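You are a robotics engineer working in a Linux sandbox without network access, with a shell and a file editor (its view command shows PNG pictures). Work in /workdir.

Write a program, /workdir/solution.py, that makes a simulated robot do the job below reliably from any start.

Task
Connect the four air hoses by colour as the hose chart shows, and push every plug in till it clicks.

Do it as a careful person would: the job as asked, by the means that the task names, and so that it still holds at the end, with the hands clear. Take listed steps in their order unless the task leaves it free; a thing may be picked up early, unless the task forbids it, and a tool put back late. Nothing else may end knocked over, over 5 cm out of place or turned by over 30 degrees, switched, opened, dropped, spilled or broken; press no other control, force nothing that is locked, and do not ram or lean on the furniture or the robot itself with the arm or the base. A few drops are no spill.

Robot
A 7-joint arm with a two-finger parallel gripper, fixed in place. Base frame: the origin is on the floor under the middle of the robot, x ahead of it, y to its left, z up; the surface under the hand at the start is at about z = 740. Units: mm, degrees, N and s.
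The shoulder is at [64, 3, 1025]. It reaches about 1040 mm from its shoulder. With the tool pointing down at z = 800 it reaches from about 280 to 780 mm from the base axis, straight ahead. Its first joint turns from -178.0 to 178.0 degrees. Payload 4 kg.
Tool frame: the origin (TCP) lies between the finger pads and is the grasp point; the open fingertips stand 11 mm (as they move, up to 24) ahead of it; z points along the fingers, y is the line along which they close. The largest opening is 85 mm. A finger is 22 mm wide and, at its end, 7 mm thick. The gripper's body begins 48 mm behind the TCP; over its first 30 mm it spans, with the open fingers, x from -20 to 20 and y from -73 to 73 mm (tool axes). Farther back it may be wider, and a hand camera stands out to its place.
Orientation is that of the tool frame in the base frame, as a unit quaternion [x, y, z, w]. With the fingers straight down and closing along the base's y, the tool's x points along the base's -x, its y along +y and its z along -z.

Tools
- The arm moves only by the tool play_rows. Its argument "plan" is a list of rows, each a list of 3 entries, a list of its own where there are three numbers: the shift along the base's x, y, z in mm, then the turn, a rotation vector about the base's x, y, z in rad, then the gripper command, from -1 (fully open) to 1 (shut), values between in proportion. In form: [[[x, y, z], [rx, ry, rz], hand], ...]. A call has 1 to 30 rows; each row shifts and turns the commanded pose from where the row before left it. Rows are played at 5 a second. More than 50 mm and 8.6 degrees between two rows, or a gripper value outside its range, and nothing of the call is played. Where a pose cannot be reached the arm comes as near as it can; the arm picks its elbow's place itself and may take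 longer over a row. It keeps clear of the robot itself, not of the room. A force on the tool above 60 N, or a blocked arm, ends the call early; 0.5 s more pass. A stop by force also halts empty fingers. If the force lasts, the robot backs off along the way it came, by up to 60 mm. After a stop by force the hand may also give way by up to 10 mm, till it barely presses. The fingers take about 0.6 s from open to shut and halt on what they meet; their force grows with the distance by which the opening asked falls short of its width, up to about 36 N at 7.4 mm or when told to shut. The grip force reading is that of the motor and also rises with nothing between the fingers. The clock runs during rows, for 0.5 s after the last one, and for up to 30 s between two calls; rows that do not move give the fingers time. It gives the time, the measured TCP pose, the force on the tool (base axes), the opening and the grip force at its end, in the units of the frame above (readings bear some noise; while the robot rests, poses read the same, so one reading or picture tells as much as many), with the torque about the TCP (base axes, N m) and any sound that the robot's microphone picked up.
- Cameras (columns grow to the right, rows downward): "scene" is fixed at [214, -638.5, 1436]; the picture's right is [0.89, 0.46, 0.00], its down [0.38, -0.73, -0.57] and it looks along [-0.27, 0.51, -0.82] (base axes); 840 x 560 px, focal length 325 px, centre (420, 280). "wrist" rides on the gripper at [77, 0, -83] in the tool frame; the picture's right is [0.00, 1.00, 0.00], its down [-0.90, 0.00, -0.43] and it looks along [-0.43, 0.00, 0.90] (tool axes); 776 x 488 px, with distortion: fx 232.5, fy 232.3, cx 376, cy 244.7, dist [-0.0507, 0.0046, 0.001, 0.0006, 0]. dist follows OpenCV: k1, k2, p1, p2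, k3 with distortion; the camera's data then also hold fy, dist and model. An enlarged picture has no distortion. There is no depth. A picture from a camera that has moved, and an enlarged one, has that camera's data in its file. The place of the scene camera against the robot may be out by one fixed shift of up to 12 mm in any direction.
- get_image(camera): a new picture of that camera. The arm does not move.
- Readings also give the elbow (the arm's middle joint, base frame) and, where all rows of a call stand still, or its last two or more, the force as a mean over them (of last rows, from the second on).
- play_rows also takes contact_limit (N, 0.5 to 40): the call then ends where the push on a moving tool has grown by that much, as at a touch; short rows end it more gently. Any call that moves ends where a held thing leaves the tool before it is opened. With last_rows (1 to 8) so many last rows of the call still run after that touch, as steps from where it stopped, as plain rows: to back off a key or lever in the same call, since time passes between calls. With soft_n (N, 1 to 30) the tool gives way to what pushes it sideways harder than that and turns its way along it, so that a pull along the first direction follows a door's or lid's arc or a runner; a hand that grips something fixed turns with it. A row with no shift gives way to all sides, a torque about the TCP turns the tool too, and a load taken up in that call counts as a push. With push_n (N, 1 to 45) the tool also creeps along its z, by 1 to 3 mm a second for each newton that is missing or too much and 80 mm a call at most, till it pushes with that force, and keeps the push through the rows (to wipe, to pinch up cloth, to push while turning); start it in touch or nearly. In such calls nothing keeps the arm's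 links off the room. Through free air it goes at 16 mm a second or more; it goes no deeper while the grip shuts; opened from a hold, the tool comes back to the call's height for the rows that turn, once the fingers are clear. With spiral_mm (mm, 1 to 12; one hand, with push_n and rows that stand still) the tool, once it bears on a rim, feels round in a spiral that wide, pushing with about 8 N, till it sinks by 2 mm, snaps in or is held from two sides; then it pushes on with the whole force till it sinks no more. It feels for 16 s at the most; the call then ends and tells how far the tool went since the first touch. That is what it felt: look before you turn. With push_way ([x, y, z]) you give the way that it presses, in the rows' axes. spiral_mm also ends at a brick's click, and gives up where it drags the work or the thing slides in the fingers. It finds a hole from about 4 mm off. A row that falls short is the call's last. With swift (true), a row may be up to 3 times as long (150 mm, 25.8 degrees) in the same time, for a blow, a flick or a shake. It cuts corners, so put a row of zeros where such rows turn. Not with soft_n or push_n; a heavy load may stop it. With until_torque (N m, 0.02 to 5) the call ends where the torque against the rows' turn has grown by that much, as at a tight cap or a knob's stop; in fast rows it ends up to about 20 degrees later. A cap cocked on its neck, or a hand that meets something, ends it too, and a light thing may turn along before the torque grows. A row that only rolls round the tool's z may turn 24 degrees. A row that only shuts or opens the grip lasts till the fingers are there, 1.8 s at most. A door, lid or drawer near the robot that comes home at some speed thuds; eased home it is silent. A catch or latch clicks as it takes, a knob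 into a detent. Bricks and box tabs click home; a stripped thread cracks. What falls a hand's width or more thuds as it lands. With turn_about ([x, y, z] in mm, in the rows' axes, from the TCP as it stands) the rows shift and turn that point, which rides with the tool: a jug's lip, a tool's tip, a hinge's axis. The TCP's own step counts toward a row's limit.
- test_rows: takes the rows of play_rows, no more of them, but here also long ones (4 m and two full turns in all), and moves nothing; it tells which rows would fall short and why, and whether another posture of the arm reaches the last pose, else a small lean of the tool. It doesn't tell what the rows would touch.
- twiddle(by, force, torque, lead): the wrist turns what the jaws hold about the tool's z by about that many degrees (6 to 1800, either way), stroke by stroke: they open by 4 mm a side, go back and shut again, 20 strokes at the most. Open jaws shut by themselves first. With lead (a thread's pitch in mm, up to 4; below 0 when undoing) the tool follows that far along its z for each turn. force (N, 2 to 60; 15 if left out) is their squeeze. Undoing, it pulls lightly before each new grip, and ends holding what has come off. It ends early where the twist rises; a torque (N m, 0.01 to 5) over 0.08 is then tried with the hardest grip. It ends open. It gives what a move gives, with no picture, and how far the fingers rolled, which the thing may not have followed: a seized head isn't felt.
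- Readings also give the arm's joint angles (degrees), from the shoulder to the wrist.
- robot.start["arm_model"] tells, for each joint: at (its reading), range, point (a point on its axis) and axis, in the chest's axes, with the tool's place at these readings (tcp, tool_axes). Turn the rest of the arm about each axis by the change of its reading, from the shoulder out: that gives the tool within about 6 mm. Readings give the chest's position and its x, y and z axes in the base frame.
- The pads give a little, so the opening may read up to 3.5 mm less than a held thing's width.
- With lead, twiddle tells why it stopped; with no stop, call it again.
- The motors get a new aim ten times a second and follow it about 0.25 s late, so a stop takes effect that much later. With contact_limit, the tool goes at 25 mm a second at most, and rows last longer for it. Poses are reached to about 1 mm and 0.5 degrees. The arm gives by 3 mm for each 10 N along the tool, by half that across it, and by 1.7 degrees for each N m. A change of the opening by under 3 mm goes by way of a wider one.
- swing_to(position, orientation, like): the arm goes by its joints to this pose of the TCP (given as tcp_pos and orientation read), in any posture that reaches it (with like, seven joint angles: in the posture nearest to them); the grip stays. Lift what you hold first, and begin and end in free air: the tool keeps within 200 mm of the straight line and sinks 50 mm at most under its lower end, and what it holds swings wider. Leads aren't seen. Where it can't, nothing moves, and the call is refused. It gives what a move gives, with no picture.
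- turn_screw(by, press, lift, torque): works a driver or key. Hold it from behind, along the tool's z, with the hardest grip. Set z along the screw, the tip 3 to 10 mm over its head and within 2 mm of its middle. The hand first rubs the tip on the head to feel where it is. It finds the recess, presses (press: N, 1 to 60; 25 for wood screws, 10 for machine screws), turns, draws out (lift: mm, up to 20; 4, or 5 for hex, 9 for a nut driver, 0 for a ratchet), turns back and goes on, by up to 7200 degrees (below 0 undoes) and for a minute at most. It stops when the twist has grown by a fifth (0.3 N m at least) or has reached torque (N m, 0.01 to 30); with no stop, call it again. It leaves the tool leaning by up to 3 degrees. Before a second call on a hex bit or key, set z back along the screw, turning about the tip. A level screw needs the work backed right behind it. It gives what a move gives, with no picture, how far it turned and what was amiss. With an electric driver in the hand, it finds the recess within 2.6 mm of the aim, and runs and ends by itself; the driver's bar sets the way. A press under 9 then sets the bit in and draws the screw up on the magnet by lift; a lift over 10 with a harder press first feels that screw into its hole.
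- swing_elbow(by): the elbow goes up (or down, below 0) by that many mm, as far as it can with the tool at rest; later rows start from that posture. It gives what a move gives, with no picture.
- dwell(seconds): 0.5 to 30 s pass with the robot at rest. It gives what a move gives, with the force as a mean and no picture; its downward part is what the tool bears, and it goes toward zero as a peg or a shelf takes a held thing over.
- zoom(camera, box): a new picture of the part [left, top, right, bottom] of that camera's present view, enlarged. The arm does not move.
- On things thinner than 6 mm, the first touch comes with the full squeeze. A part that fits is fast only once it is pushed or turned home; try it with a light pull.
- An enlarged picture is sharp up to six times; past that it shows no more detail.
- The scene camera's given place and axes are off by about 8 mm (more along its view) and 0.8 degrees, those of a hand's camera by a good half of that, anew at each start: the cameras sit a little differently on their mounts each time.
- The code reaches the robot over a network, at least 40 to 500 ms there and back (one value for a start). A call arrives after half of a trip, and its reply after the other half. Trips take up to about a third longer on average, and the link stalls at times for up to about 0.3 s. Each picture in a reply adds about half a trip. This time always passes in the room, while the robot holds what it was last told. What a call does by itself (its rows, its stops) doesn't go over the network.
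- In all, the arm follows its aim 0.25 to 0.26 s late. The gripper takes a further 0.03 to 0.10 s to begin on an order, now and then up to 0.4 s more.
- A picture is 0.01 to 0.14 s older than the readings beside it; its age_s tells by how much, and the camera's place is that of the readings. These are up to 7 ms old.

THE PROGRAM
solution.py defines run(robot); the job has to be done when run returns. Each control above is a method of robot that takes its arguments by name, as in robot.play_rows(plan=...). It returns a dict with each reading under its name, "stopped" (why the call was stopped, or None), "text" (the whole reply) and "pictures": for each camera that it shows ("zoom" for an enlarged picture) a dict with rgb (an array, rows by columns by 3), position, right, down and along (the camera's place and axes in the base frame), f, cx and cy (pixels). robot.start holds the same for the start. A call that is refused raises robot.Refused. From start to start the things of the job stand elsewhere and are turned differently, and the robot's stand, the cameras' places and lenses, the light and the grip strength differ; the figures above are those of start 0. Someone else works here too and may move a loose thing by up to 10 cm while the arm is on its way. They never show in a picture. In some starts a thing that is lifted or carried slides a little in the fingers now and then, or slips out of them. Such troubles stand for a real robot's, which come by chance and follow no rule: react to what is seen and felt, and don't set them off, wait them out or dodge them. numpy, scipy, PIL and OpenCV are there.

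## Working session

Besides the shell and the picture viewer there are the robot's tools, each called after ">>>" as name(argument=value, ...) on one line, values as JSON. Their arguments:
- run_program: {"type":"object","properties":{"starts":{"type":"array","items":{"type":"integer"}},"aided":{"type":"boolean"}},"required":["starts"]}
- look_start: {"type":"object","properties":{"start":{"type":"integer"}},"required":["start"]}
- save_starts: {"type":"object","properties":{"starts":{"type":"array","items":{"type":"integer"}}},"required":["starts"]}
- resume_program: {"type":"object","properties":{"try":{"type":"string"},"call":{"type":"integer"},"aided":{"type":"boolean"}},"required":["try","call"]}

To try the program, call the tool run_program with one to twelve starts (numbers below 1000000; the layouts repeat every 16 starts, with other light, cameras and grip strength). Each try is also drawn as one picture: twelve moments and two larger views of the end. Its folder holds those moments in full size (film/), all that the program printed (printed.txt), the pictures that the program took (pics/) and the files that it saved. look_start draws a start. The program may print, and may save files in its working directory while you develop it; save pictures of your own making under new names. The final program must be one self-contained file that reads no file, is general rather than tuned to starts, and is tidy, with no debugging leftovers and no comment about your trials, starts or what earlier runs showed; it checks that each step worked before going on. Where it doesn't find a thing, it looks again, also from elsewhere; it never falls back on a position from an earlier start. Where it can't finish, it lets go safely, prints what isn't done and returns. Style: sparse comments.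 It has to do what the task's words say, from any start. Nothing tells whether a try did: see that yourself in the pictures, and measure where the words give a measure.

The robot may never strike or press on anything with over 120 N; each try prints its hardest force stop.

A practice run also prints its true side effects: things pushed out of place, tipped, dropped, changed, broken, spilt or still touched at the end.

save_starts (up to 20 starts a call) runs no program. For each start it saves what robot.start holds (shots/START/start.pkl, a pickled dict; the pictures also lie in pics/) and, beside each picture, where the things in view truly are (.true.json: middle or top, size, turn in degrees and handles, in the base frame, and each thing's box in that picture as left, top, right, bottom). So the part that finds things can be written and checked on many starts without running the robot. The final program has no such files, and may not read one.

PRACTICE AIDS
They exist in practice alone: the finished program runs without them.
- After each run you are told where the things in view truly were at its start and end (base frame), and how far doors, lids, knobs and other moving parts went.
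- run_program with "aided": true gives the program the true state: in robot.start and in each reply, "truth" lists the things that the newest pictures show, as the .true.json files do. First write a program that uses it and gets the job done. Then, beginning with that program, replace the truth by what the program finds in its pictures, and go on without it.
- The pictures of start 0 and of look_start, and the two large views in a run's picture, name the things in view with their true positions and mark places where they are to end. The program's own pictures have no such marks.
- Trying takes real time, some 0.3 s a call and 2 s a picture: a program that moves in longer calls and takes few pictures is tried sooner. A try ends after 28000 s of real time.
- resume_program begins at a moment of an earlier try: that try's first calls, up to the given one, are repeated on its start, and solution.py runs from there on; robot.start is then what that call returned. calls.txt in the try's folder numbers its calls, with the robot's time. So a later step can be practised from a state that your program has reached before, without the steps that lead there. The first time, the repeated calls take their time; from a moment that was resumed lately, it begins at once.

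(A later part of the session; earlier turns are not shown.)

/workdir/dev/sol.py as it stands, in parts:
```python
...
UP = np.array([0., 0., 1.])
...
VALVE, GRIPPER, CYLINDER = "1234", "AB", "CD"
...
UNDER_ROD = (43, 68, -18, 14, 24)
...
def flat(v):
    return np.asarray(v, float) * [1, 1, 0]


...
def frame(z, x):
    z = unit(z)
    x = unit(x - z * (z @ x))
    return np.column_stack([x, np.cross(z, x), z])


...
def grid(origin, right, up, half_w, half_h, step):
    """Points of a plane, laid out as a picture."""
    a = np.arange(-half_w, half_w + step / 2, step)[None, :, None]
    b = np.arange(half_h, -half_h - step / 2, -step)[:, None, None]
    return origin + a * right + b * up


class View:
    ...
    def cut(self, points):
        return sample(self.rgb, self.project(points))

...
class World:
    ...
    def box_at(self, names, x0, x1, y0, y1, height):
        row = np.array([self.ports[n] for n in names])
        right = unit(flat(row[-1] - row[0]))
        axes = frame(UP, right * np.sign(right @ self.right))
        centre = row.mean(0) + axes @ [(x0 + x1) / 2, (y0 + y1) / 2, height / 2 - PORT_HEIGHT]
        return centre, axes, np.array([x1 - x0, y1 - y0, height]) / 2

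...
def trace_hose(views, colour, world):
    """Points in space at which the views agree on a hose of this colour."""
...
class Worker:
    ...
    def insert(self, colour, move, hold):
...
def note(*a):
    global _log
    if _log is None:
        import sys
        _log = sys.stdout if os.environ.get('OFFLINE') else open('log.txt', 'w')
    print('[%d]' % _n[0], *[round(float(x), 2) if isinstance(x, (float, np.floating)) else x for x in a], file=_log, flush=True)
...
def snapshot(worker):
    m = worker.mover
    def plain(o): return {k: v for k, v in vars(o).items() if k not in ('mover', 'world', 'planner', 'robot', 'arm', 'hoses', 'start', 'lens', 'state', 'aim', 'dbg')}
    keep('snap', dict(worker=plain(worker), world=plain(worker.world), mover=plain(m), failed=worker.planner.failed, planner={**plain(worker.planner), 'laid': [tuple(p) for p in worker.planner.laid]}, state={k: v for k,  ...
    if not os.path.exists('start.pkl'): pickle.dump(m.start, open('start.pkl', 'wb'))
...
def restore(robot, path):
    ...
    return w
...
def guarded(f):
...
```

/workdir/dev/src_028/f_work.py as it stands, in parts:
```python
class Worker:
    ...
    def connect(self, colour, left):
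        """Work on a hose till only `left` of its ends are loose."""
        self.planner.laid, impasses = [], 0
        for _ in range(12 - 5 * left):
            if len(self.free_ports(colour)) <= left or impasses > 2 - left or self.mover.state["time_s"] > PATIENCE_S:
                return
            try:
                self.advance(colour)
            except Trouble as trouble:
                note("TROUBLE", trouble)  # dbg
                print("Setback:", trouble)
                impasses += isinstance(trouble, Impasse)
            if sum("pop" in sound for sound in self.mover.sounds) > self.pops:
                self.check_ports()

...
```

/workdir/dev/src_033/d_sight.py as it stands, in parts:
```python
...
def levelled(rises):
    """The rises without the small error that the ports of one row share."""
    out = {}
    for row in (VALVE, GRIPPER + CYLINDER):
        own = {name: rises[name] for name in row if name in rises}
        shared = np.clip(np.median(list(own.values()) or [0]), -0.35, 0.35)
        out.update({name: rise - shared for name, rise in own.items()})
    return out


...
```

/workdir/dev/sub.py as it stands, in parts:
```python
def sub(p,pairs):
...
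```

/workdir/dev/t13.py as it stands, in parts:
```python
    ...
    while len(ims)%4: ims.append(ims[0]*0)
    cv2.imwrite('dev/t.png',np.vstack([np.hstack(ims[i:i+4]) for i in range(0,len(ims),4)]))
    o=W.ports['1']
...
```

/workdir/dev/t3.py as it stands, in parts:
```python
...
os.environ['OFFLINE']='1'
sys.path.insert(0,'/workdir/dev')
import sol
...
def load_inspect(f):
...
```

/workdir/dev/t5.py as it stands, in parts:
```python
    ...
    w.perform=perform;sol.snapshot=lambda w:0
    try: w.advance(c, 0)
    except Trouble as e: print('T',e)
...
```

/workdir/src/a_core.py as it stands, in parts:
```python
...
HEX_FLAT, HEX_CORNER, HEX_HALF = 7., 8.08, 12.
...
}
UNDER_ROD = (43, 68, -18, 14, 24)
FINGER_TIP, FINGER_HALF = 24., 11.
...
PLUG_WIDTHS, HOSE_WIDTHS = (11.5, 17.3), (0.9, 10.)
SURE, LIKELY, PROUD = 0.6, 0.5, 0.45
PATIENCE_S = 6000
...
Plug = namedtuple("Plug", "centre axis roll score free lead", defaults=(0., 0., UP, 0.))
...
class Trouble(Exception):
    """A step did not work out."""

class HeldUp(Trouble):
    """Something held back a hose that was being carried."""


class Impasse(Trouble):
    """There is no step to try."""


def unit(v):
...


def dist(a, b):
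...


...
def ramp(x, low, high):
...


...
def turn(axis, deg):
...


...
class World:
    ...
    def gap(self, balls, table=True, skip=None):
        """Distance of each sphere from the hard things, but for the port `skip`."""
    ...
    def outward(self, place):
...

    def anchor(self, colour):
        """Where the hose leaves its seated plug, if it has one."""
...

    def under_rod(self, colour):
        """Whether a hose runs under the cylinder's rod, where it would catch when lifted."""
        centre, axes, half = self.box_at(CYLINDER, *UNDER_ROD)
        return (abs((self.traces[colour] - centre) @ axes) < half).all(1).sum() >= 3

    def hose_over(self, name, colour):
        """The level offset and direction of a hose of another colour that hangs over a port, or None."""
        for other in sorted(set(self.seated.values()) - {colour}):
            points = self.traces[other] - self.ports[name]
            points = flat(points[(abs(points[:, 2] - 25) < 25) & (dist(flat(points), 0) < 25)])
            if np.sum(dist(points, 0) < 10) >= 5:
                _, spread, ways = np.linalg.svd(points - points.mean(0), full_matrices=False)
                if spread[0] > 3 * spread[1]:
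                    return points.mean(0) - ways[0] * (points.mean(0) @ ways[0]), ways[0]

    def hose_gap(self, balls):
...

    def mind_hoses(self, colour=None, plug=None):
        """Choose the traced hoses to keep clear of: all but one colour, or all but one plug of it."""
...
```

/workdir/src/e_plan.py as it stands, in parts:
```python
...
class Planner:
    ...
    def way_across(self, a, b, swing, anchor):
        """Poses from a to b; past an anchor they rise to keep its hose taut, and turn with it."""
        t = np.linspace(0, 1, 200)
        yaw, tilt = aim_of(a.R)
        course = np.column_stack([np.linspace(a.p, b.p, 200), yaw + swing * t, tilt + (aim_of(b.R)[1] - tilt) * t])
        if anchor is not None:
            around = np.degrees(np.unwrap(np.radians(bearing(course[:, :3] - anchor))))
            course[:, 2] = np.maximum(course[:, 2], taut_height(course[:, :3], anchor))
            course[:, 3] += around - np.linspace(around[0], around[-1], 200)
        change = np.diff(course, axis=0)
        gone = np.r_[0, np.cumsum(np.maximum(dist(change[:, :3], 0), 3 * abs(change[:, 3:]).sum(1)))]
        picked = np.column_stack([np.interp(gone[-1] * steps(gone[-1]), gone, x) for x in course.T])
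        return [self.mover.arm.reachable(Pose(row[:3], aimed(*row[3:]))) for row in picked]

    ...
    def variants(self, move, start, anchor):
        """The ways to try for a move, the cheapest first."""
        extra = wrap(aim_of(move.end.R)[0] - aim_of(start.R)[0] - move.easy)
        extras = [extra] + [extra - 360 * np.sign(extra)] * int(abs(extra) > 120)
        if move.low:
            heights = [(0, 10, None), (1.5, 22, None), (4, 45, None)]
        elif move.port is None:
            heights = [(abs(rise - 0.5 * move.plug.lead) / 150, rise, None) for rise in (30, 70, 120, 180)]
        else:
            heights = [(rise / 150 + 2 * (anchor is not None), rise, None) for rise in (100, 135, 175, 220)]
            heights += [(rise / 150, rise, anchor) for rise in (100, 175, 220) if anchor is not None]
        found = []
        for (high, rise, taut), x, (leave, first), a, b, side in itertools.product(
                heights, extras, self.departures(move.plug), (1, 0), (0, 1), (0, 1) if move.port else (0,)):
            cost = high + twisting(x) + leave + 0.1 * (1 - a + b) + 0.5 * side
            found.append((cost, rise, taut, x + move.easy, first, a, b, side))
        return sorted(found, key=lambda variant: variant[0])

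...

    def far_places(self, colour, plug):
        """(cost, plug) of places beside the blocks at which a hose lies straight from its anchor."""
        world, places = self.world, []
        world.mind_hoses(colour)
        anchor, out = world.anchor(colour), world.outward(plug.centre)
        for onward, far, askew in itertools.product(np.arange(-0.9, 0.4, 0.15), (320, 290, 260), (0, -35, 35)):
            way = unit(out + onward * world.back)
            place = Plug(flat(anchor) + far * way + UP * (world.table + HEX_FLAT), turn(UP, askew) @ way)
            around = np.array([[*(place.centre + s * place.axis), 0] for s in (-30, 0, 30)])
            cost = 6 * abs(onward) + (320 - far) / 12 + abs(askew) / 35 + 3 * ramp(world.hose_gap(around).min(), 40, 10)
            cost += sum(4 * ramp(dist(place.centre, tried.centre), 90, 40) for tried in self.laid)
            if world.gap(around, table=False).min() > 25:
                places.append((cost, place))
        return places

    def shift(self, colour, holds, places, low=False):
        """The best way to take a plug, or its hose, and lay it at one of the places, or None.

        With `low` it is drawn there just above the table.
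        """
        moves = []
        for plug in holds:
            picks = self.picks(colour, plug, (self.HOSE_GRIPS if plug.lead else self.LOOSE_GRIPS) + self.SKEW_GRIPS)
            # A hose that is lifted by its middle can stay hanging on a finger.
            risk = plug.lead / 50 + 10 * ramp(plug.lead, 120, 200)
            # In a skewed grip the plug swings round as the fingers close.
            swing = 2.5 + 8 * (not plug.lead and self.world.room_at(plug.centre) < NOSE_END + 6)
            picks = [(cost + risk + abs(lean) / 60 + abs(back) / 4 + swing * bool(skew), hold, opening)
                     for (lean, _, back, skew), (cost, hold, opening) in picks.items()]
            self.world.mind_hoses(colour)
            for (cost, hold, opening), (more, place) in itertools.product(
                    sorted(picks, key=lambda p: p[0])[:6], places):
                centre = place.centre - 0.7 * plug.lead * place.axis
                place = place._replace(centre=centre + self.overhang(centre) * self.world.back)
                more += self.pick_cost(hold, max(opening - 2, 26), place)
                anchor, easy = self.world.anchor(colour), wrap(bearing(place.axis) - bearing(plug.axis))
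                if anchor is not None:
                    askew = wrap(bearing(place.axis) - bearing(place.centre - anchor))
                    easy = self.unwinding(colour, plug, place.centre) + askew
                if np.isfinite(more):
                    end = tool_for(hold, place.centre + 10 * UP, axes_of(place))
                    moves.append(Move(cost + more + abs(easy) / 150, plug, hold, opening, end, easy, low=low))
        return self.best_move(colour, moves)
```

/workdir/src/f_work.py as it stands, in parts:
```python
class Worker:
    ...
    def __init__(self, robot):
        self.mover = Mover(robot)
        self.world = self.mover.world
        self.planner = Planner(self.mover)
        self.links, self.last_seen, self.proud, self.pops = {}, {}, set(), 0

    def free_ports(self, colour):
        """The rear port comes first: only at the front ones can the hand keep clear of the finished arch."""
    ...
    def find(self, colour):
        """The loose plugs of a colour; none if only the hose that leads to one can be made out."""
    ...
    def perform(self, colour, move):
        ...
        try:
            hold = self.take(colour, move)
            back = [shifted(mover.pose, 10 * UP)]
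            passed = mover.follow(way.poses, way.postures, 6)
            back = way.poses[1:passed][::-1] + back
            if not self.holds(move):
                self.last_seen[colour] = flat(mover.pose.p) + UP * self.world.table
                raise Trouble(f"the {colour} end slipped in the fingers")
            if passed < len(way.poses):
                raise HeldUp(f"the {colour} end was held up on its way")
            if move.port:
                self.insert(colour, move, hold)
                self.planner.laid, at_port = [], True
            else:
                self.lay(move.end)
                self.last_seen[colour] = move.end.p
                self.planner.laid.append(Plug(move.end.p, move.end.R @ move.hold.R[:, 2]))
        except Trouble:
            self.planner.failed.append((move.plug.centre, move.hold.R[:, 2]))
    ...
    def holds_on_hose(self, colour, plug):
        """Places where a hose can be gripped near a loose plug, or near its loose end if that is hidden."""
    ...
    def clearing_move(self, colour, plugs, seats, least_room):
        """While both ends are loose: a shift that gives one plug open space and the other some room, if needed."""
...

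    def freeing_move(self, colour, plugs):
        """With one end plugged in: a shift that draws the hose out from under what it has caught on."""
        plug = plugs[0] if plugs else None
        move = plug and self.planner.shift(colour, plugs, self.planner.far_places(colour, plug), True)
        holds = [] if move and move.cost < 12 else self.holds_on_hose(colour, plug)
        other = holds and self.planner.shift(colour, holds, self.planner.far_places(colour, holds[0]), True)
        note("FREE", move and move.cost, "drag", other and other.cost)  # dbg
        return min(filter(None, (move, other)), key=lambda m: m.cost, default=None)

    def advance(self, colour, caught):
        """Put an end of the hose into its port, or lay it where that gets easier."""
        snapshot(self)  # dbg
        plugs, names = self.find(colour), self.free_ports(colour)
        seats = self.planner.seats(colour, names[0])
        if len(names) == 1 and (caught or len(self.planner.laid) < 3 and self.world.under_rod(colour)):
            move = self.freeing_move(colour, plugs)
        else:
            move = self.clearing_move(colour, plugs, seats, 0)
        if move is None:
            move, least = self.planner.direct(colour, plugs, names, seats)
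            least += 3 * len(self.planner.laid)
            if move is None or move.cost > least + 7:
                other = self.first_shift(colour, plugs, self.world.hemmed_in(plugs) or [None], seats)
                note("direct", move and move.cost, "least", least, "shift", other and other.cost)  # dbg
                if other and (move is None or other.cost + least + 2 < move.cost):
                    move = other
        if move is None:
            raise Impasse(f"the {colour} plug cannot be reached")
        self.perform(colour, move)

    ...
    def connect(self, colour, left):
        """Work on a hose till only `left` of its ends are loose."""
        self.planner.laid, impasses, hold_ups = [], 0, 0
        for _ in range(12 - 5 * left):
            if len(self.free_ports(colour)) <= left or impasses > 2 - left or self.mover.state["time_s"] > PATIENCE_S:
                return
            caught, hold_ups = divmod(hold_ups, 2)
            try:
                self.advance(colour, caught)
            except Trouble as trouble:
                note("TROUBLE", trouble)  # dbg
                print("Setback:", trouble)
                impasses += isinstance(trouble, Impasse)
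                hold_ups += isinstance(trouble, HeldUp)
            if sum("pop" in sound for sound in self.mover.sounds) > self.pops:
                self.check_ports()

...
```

```bash
cd /workdir && grep -E "PLAN|FREE|TROUBLE|SEATED|stopped st" runs/036_start169/log.txt | sed 's/stopped in row \([0-9]*\): the force.*tool got/r\1/' | cut -c1-150 | awk '/SEATED 1/{p=1} p' | head -75
```

```text
[399] SEATED 1
[414] PLAN black 4 cost 7.95 lean 10 flip -1 lead 0.0 from (361,-58,7|168,0|0.69) to (180,-1,90|-15,0|0.00) easy -176 top 100
[437] SEATED 4
[450] PLAN blue None cost 1.99 lean 0 flip 1 lead 0.0 from (-143,-44,7|125,0|0.79) to (-262,-60,17|-165,0|0.00) easy 70 top 30
[462] stopped r8 [-1.5 -0.7 -0.8] 16.1
[463] stopped r4 [-2.5 -0.9  0.1] 16.1
[464] stopped r3 [-2.9 -1.4 -0.2] 16.1
[471] TROUBLE the blue end was held up on its way
[480] PLAN blue C cost 6.3 lean 22 flip -1 lead 0.0 from (-143,-44,7|125,0|0.78) to (149,-161,91|-155,0|0.00) easy 188 top 262
[512] SEATED C
[525] PLAN black B cost 4.45 lean 45 flip 1 lead 0.0 from (345,-64,7|58,0|0.67) to (24,-160,90|-25,-0|0.00) easy -192 top 254
[535] stopped r1 [-0.5  2.4 -0.5] 16.1
[536] stopped r2 [-0.8  4.  -3.3] 16.1
[542] TROUBLE the black end was held up on its way
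[554] PLAN black B cost 9.17 lean 45 flip 1 lead 0.0 from (352,-57,7|39,0|0.69) to (24,-160,90|-25,-0|0.00) easy -173 top 256
[564] stopped r1 [-0.4  2.1 -2.6] 16.3
[570] TROUBLE the black end was held up on its way
[583] FREE 4.18 drag []
[583] PLAN black None cost 4.18 lean 30 flip 1 lead 0.0 from (358,-57,7|37,0|0.68) to (500,-1,17|0,-0|0.00) easy -37 top -19
[591] stopped r5 [ 0.8  2.5 -0.2] 13.9
[592] stopped r2 [0.  2.6 0.1] 13.9
[593] stopped r2 [ 0.3  3.2 -1.2] 13.9
[599] TROUBLE the black end was held up on its way
[611] PLAN black None cost 1.31 lean 0 flip 1 lead 38.0 from (332,-74,7|34,0|0.00) to (413,-53,17|-15,0|0.00) easy -49 top 30
[620] stopped r2 [ 0.2  2.4 -0.5] 2.5
[621] stopped r1 [ 0.1  2.1 -0.3] 2.5
[622] stopped r1 [ 0.   2.3 -0.6] 2.5
[623] stopped r1 [ 0.2  2.  -0.2] 2.5
[624] stopped r1 [ 0.2  1.9 -2. ] 2.5
[625] stopped r1 [-0.5  1.7 -0.9] 2.5
[631] TROUBLE the black end was held up on its way
[643] FREE 10.08 drag []
[643] PLAN black None cost 10.08 lean 30 flip -1 lead 0.0 from (363,-44,7|36,-0|0.67) to (500,-1,17|0,-0|0.00) easy -36 top -19
[653] stopped r5 [-0.3  2.   0.1] 16.1
[654] stopped r2 [ 1.   3.1 -0.1] 16.1
[660] TROUBLE the black end was held up on its way
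[669] PLAN black None cost 1.68 lean 0 flip 1 lead 62.0 from (313,-70,7|27,0|0.00) to (396,-49,17|-15,0|0.00) easy -42 top 30
[677] stopped r5 [ 0.4  2.1 -0.4] 2.7
[678] stopped r2 [-0.4  2.7 -0.9] 2.7
[679] stopped r2 [-0.7  3.7 -2.3] 2.7
[685] TROUBLE the black end was held up on its way
[697] FREE 2.99 drag []
[697] PLAN black None cost 2.99 lean 30 flip 1 lead 0.0 from (358,-33,9|41,-12|0.73) to (500,-1,17|0,-0|0.00) easy -41 top -16
[705] stopped r5 [ 0.2  2.1 -0.3] 16.0
[706] stopped r2 [ 0.6  3.5 -0.3] 16.0
[712] TROUBLE the black end was held up on its way
[724] PLAN black B cost 6.58 lean 55 flip 1 lead 0.0 from (359,-33,10|41,-12|0.71) to (24,-160,90|-175,-0|0.00) easy -175 top 266
[733] stopped r4 [-0.7  2.7 -1.6] 15.9
[739] TROUBLE the black end was held up on its way
[751] FREE 6.11 drag []
[751] PLAN black None cost 6.11 lean 0 flip 1 lead 0.0 from (359,-33,9|40,-12|0.70) to (496,-48,17|-9,0|0.00) easy -49 top -19
[762] stopped r6 [ 0.5  2.6 -0.3] 15.7
[763] stopped r3 [1.1 3.8 0.3] 15.7
[769] TROUBLE the black end was held up on its way
[778] PLAN black B cost 9.76 lean 55 flip -1 lead 0.0 from (359,-33,10|40,-13|0.72) to (24,-160,90|25,-0|0.00) easy -174 top 265
[786] stopped r4 [ 0.6  3.3 -1.1] 16.1
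[792] TROUBLE the black end was held up on its way
[802] FREE 8.84 drag []
[802] PLAN black None cost 8.84 lean 0 flip -1 lead 0.0 from (360,-33,10|40,-13|0.71) to (496,-48,17|-9,0|0.00) easy -48 top -19
[811] stopped r6 [-1.   1.8  0.5] 15.9
[812] stopped r2 [ 0.1  3.9 -1. ] 15.9
[818] TROUBLE the black end was held up on its way
[827] PLAN black None cost 1.32 lean 0 flip 1 lead 38.0 from (330,-57,7|40,-0|0.00) to (373,13,17|15,0|0.00) easy -25 top 30
[836] stopped r5 [ 0.3  1.5 -1.3] 2.3
[837] stopped r3 [-0.1  1.7 -1.2] 2.3
[838] stopped r3 [-0.6  1.4 -0.7] 2.3
[839] stopped r3 [-0.9  1.9 -1. ] 2.3
[840] stopped r3 [ 0.1  2.4 -1.4] 2.3
[841] stopped r3 [-0.4  2.1 -1.1] 2.3
[847] TROUBLE the black end was held up on its way
[886] PLAN black None cost 6.71 lean 30 flip -1 lead 0.0 from (356,-29,10|45,-12|0.73) to (398,20,17|15,-0|0.00) easy -31 top 30
[896] stopped r5 [ 0.6  3.5 -1.1] 15.9
[902] TROUBLE the black end was held up on its way
[911] PLAN black None cost 2.47 lean 0 flip -1 lead 38.0 from (329,-54,7|43,-0|0.00) to (373,13,17|15,0|0.00) easy -28 top 30
[920] stopped r5 [-0.5  1.5  0.1] 2.4
```

View /workdir/runs/036_start169/film.png

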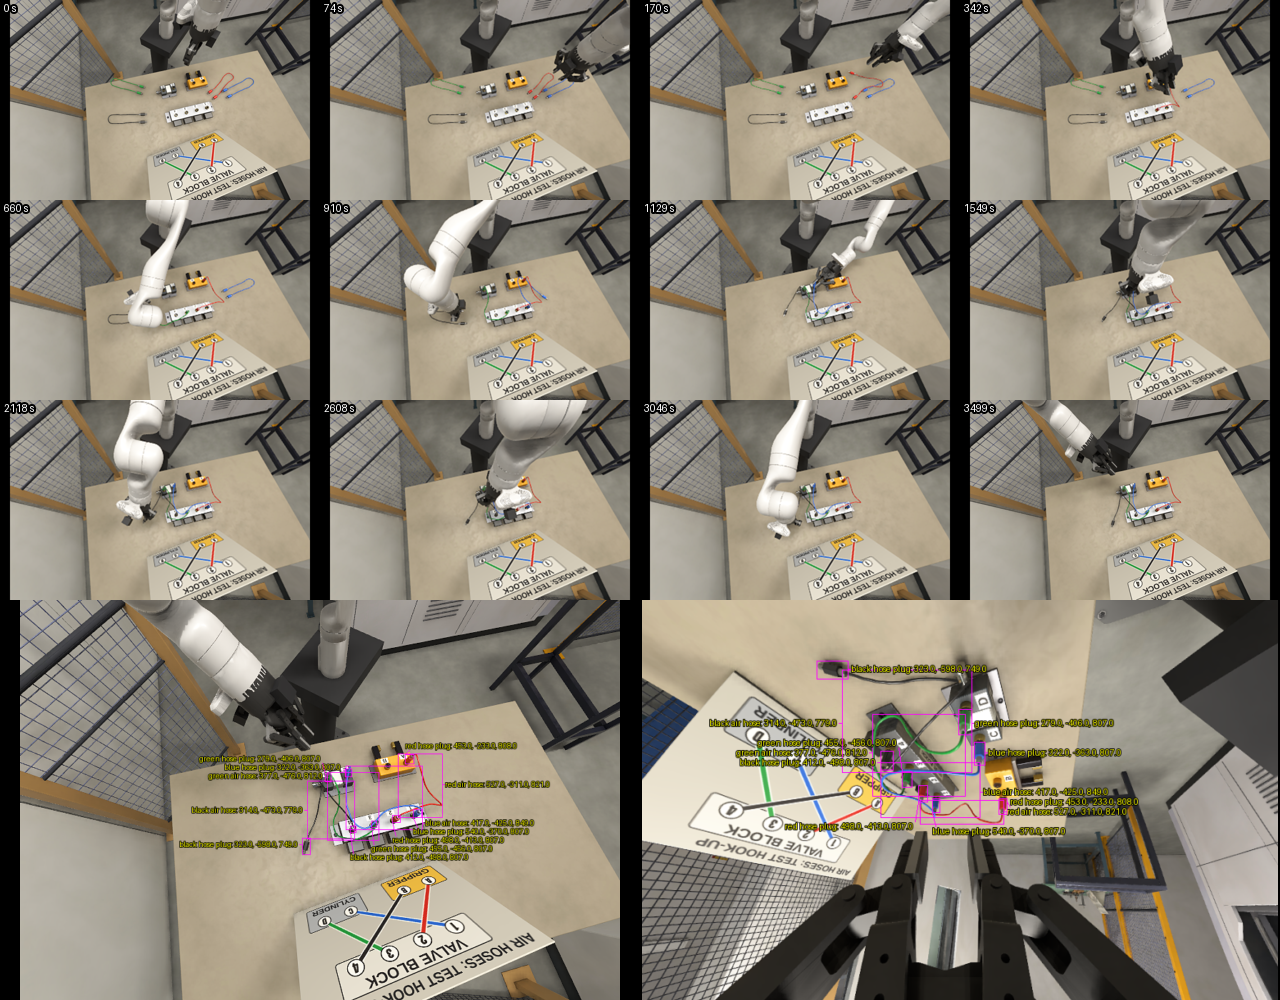

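```bash
cd /workdir && cat > dev/rod.py <<'E'
import sys; sys.path.insert(0,'/workdir/dev')
from t3 import *
rows=[]
for f in sys.argv[1:]:
    W,d,views,close=load_inspect(f);c=d['colour'];W.traces={c:trace_hose(views,c,W)};T=W.traces[c]
    tip=W.ports['D']+W.right*38-UP*35;ims=[]
    for v in views:
        ax=frame(tip-v.pos,W.right);ims.append(v.cut(grid(tip,ax[:,0],-ax[:,1],70,56,0.4))[:280,:350])
    o=flat(W.ports['1'])+W.right*290-W.back*80+UP*(W.table+5)
    top=views[0].cut(grid(o,W.right,W.back,230,140,1.))[:280,:460].copy()
    for p in T: cv2.circle(top,(int((p-o)@W.right+230),int(140-(p-o)@W.back)),0,(255,0,255) if p[2]<W.table+24 else (0,255,255),-1)
    im=np.hstack(ims+[top]).copy();cv2.putText(im,f[5:-4],(4,16),0,0.5,(255,0,255),1);rows.append(im)
    centre,axes,half=W.box_at(CYLINDER,*UNDER_ROD);print(f,(abs((T-centre)@axes)<half).all(1).sum())
cv2.imwrite('dev/t.png',np.vstack(rows)[...,::-1])
E
python3 dev/rod.py runs/036_start169/inspect_{525,554,583,751}.pkl; ls runs/036_start169/snap_[456]*
```

```text
runs/036_start169/inspect_525.pkl 0
runs/036_start169/inspect_554.pkl 0
runs/036_start169/inspect_583.pkl 0
runs/036_start169/inspect_751.pkl 0
runs/036_start169/snap_402.pkl
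runs/036_start169/snap_441.pkl
runs/036_start169/snap_471.pkl
runs/036_start169/snap_515.pkl
runs/036_start169/snap_542.pkl
runs/036_start169/snap_570.pkl
runs/036_start169/snap_599.pkl
runs/036_start169/snap_631.pkl
runs/036_start169/snap_660.pkl
runs/036_start169/snap_685.pkl
```

View /workdir/dev/t.png

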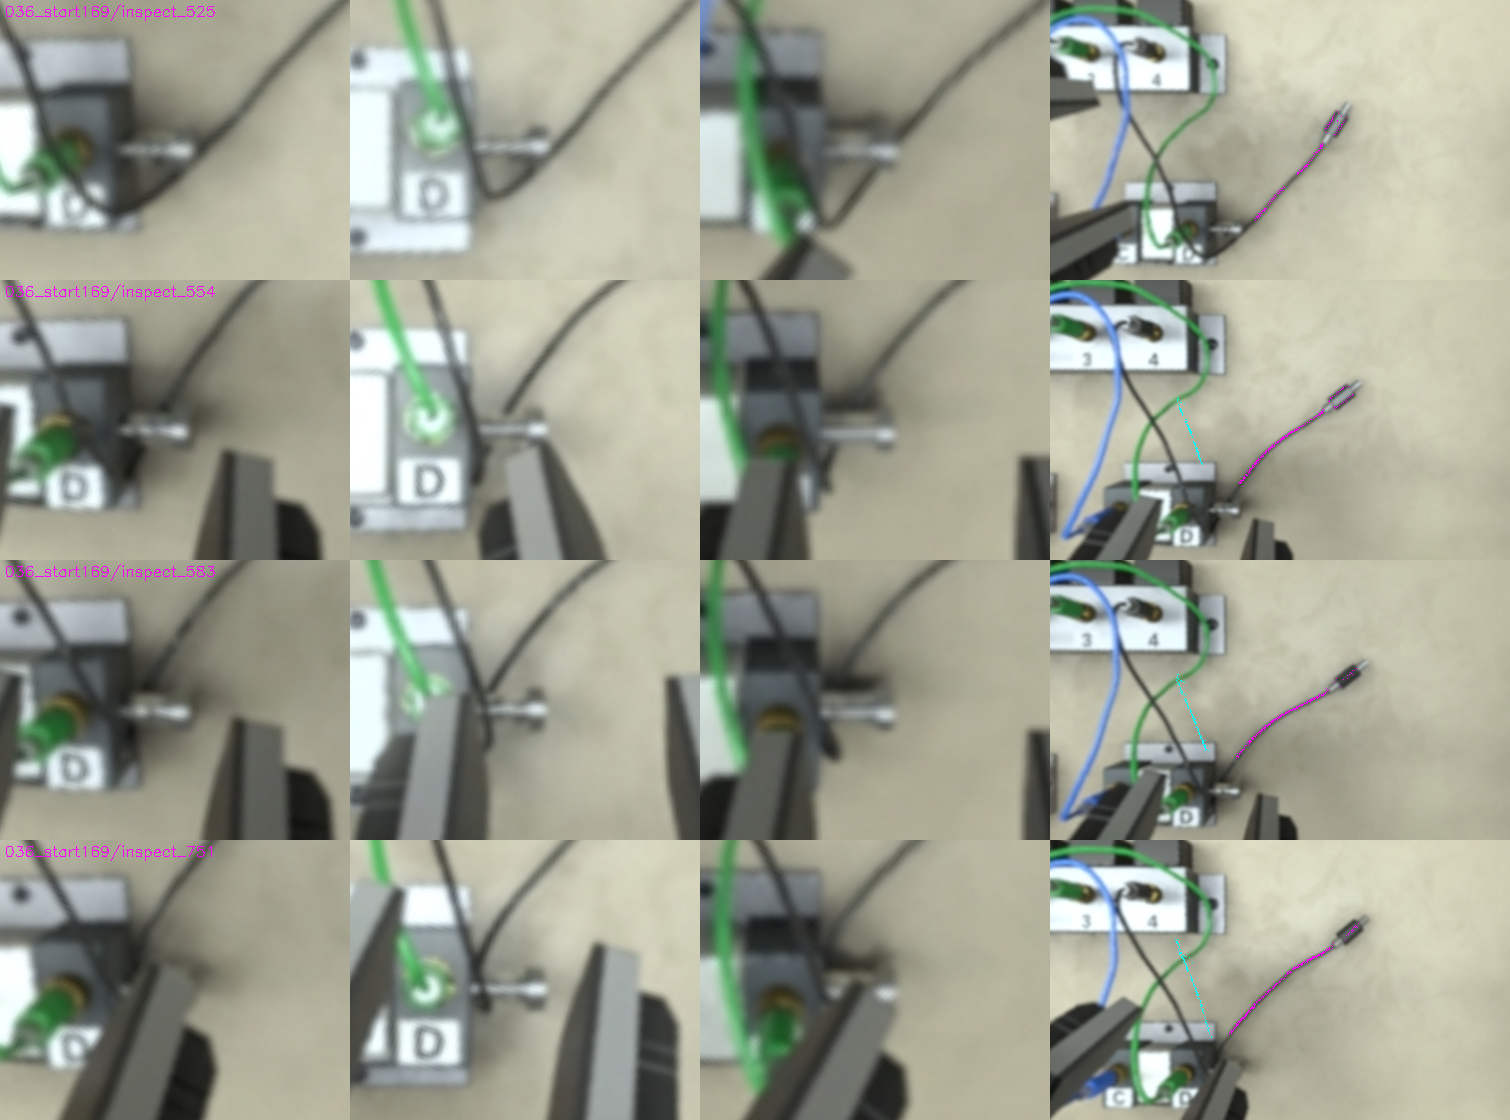

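```bash
cd /workdir && cp -r src dev/src_036 && python3 - <<'E'
import sys; sys.path.insert(0,'dev')
from sub import sub
sub('src/a_core.py',[
(('    def under_rod(self, colour):','    def hose_over('),
'''    def under_rod(self, colour, margin=0):
        """Whether a hose runs under the cylinder's rod, where it would catch when lifted."""
        centre, axes, half = self.box_at(CYLINDER, *UNDER_ROD)
        return (abs((self.traces[colour] - centre) @ axes) < half + margin).all(1).sum() >= 3

'''),
])
sub('src/e_plan.py',[
(('    def far_places(self, colour, plug):','    def shift(self, colour, holds, places'),
'''    def freeing_places(self, colour, plug):
        """(cost, plug) of places for the end of a caught hose: round the rod's tip, or straight out from its anchor."""
        world, places = self.world, []
        world.mind_hoses(colour)
        if world.under_rod(colour, NEAR_ROD):
            pivot, out = world.box_at(CYLINDER, *UNDER_ROD)[0], world.right
            best = -0.7 * np.sign((plug.centre - pivot) @ world.back)
            slants, reach = best * np.arange(0.4, 1.5, 0.2), max(dist(plug.centre, pivot) + 0.7 * plug.lead, 100)
        else:
            pivot, out = world.anchor(colour), world.outward(plug.centre)
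            best, slants, reach = 0, np.arange(-0.9, 0.4, 0.15), 320
        for slant, share, askew in itertools.product(slants, (1, 0.9, 0.8), (0, -35, 35)):
            way = unit(out + slant * world.back)
            place = Plug(flat(pivot) + share * reach * way + UP * (world.table + HEX_FLAT), turn(UP, askew) @ way)
            around = np.array([[*(place.centre + s * place.axis), 0] for s in (-30, 0, 30)])
            cost = 6 * abs(slant - best) + 25 * (1 - share) + abs(askew) / 35
            cost += 3 * ramp(world.hose_gap(around).min(), 40, 10)
            cost += sum(4 * ramp(dist(place.centre, tried.centre), 90, 40) for tried in self.laid)
            if world.gap(around, table=False).min() > 25:
                places.append((cost, place))
        return places

'''),
('''                if anchor is not None:
                    askew =''','''                if anchor is not None and not low:
                    askew ='''),
])
sub('src/f_work.py',[
(('    def freeing_move(self, colour, plugs):','        if move is None:\n            move, least'),
'''    def freeing_move(self, colour, plugs):
        """With one end plugged in: a shift that draws the hose out from under what it has caught on, if needed."""
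        planner, plug = self.planner, plugs[0] if plugs else None
        if self.hold_ups:
            caught = self.hold_ups > 1 or self.world.under_rod(colour, NEAR_ROD)
        else:
            caught = not planner.laid and self.world.under_rod(colour)
        if not caught:
            return None
        move = plug and planner.shift(colour, plugs, planner.freeing_places(colour, plug), True)
        holds = [] if move and move.cost < 15 else self.holds_on_hose(colour, plug)
        other = holds and planner.shift(colour, holds, planner.freeing_places(colour, holds[0]), True)
        note("FREE", self.world.under_rod(colour, NEAR_ROD), move and move.cost, "drag", other and other.cost)  # dbg
        return min(filter(None, (move, other)), key=lambda m: m.cost, default=None)

    def advance(self, colour):
        """Put an end of the hose into its port, or lay it where that gets easier."""
        snapshot(self)  # dbg
        plugs, names = self.find(colour), self.free_ports(colour)
        seats = self.planner.seats(colour, names[0])
        move = self.freeing_move(colour, plugs) if len(names) == 1 else self.clearing_move(colour, plugs, seats, 0)
'''),
('''        self.planner.laid, impasses, hold_ups = [], 0, 0
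''','''        self.planner.laid, self.hold_ups, impasses = [], 0, 0
'''),
('''            caught, hold_ups = divmod(hold_ups, 2)
            try:
                self.advance(colour, caught)
''','''            try:
                self.advance(colour)
'''),
('''                hold_ups += isinstance(trouble, HeldUp)
''',''),
('''            if passed < len(way.poses):
                raise HeldUp(f"the {colour} end was held up on its way")
''','''            held_up = passed < len(way.poses)
            self.hold_ups = 0 if move.low or move.port and not held_up else self.hold_ups + held_up
            if held_up:
                raise Trouble(f"the {colour} end was held up on its way")
'''),
('''        self.links, self.last_seen, self.proud, self.pops = {}, {}, set(), 0''','''        self.links, self.last_seen, self.proud = {}, {}, set()
        self.pops = self.hold_ups = 0'''),
])
sub('src/a_core.py',[
('''class HeldUp(Trouble):
    """Something held back a hose that was being carried."""


''',''),
('UNDER_ROD = (43, 68, -18, 14, 24)','UNDER_ROD, NEAR_ROD = (43, 68, -18, 14, 24), 30.'),
])
E
sed -i 's/w.advance(c, 0)/w.hold_ups=int(os.environ.get("H",0));w.advance(c)/' dev/t5.py; python3 dev/build.py dev; H=1 python3 dev/t5.py runs/036_start169/inspect_{554,583,751}.pkl runs/032_start143/inspect_{594,650,679}.pkl 2>&1 | tail -30; python3 dev/t5.py runs/031_start143/inspect_476.pkl;  for d in runs/036_start*; do echo -n "$d: "; grep CHECK $d/log.txt | tail -8 | awk '{printf "%s:%s(%s) ", $3,$6,$5}'; echo; done; grep -h calibration runs/036*/log.txt
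```

```text
runs/036_start169/inspect_554.pkl black ['(352,-57,7|39,0|0.63)'] ['2', 'A', '3', 'D', '1', '4', 'C'] 2.2s
[0] FREE True 1.69 drag []
[0] PLAN black None cost 1.69 lean 0 flip 1 lead 0.0 from (352,-57,7|39,0|0.63) to (364,-230,17|-35,0|0.00) easy -74 top -21
   0.6s
runs/036_start169/inspect_583.pkl black ['(358,-57,7|37,0|0.62)'] ['2', 'A', '3', 'D', '1', '4', 'C'] 2.2s
[0] FREE True 1.68 drag []
[0] PLAN black None cost 1.68 lean 0 flip 1 lead 0.0 from (358,-57,7|37,0|0.62) to (368,-230,17|-35,0|0.00) easy -72 top -22
   0.6s
runs/036_start169/inspect_751.pkl black ['(359,-33,9|40,-12|0.64)'] ['2', 'A', '3', 'D', '1', '4', 'C'] 3.1s
[0] FREE True 2.34 drag []
[0] PLAN black None cost 2.34 lean 0 flip 1 lead 0.0 from (359,-33,9|40,-12|0.64) to (382,-230,17|-35,0|0.00) easy -75 top -19
   0.6s
runs/032_start143/inspect_594.pkl green ['(317,-69,9|30,-0|0.68)'] ['2', 'A', '3'] 2.8s
[0] FREE True 6.67 drag []
[0] PLAN green None cost 6.67 lean 30 flip 1 lead 0.0 from (317,-69,9|30,-0|0.68) to (336,-229,17|0,-0|0.00) easy -30 top 18
   0.9s
runs/032_start143/inspect_650.pkl green ['(389,-129,7|-4,0|0.65)'] ['2', 'A', '3'] 1.9s
[0] FREE True 4.37 drag []
[0] PLAN green None cost 4.37 lean 0 flip 1 lead 0.0 from (389,-129,7|-4,0|0.65) to (364,-229,17|-35,0|0.00) easy -31 top 14
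   0.9s
runs/032_start143/inspect_679.pkl green ['(409,-108,7|13,0|0.57)'] ['2', 'A', '3'] 2.7s
[0] FREE True 7.46 drag []
[0] PLAN green None cost 7.46 lean 30 flip 1 lead 0.0 from (409,-108,7|13,0|0.57) to (384,-229,17|-35,-0|0.00) easy -48 top -7
   0.9s
runs/031_start143/inspect_476.pkl green ['(302,-226,7|-56,0|0.68)'] ['2', 'A', '3'] 0.7s
[0] FREE True 6.92 drag []
[0] PLAN green None cost 6.92 lean 0 flip 1 lead 0.0 from (302,-226,7|-56,0|0.68) to (308,-90,17|44,0|0.00) easy 101 top 14
   1.0s
runs/036_start160: 2:-0.48(3) A:-0.03(3) 3:-0.32(3) D:-0.05(3) 1:-0.32(3) 4:-0.64(3) C:0.3(3) B:0.17(3) 
runs/036_start161: 2:-0.17(3) A:0.59(3) 3:0.25(3) D:-0.44(3) 1:-0.23(3) 4:0.13(2) C:0.29(3) B:0.27(3) 
runs/036_start162: 2:-0.15(3) A:-0.03(3) 3:-1.02(3) D:0.18(3) 1:-0.34(3) 4:-0.33(3) C:0.07(3) B:0.22(3) 
runs/036_start163: 2:-0.25(3) A:0.31(2) 3:0.25(3) D:-0.42(3) 1:-0.03(2) 4:-0.3(2) C:0.15(3) B:0.16(3) 
runs/036_start164: 2:-0.14(3) A:0.36(3) 3:-0.42(3) D:0.22(3) 1:-0.12(3) 4:-0.24(3) C:0.21(3) B:0.39(3) 
runs/036_start165: 2:-0.09(3) A:0.0(3) 3:-0.33(2) D:0.32(3) 1:-0.18(3) 4:-0.25(3) C:0.28(3) B:0.05(3) 
runs/036_start169: C:0.37(3) 2:-0.39(3) A:0.5(3) 3:-0.64(3) D:-0.17(3) 1:-0.25(3) 4:-0.44(3) C:0.52(3) 
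runs/036_start171: 2:-0.61(3) A:0.08(3) 3:-0.01(3) D:0.32(3) 1:-0.18(2) 4:0.07(3) C:0.45(3) B:0.36(3) 
runs/036_start172: 2:-0.06(3) A:0.23(3) 3:-0.23(3) D:0.21(3) 1:-0.01(3) 4:-0.26(2) C:0.17(3) B:0.19(3) 
runs/036_start173: 2:-0.51(3) A:-0.01(3) 3:-0.09(3) D:-0.23(3) 1:-0.0(3) 4:-0.17(2) C:0.36(3) B:-0.1(3) 
runs/036_start174: 2:-0.49(3) A:-0.08(3) 3:-0.47(3) D:0.01(3) 1:-0.65(3) 4:-0.56(3) C:0.05(3) B:-0.14(3) 
runs/036_start175: 2:-0.2(3) A:0.22(3) 3:-0.33(3) D:0.14(3) 1:0.01(3) 4:0.03(2) C:0.21(3) B:0.06(3) 
[38] calibration [ 3.62 -4.14  1.63] [ 0.07 -0.22  0.24] z 796.48 err [0.22 0.4  2.04] [8 9 8 7 4 5 5 4] 1.45
[36] calibration [ 2.75  0.58 -8.76] [ 0.18  0.36 -0.11] z 796.82 err [0.21 0.42 1.55] [ 5  8 10  7  4  8  6  2] 2.02
[38] calibration [ 3.33  3.6  10.82] [-0.01 -0.13 -0.49] z 796.19 err [0.21 0.38 1.49] [5 9 8 7 3 6 5 3] 1.84
[39] calibration [-2.57  3.32 -0.89] [-0.08 -0.1  -0.  ] z 796.78 err [0.2  0.86 2.08] [5 8 8 7 3 5 2 3] 1.4
[37] calibration [-2.6   3.21 -4.5 ] [ 0.2  -0.43  0.  ] z 796.47 err [0.16 0.44 1.18] [ 5  8 10  7  4  6  6  2] 1.5
[39] calibration [-1.9   7.11 -1.29] [0.37 0.18 0.21] z 796.13 err [0.19 0.35 1.48] [6 8 7 7 4 6 5 4] 1.48
[39] calibration [ 2.27 -3.04  4.28] [ 0.16 -0.05  0.22] z 796.31 err [0.13 0.39 1.67] [7 8 8 7 4 5 3 3] 1.36
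[38] calibration [-3.5  -1.34  1.18] [-0.12 -0.16 -0.48] z 796.73 err [0.16 0.34 2.32] [ 7 10  8  8  4  6  6  3] 1.23
[38] calibration [0.2  1.17 2.11] [ 0.12  0.21 -0.28] z 796.96 err [0.17 0.44 2.22] [8 8 8 7 4 6 6 3] 1.38
[36] calibration [ 2.41  2.27 -1.88] [-0.36 -0.29 -0.08] z 796.41 err [0.13 0.55 1.53] [7 8 8 7 4 5 4 3] 1.26
[41] calibration [ 1.98 -3.36  1.49] [ 0.48 -0.17  0.09] z 796.78 err [0.18 0.48 2.43] [7 9 8 7 4 5 4 2] 1.45
[37] calibration [0.35 1.91 4.96] [-0.24 -0.5   0.31] z 796.49 err [0.15 0.35 1.71] [7 8 8 7 4 5 4 3] 1.33
```

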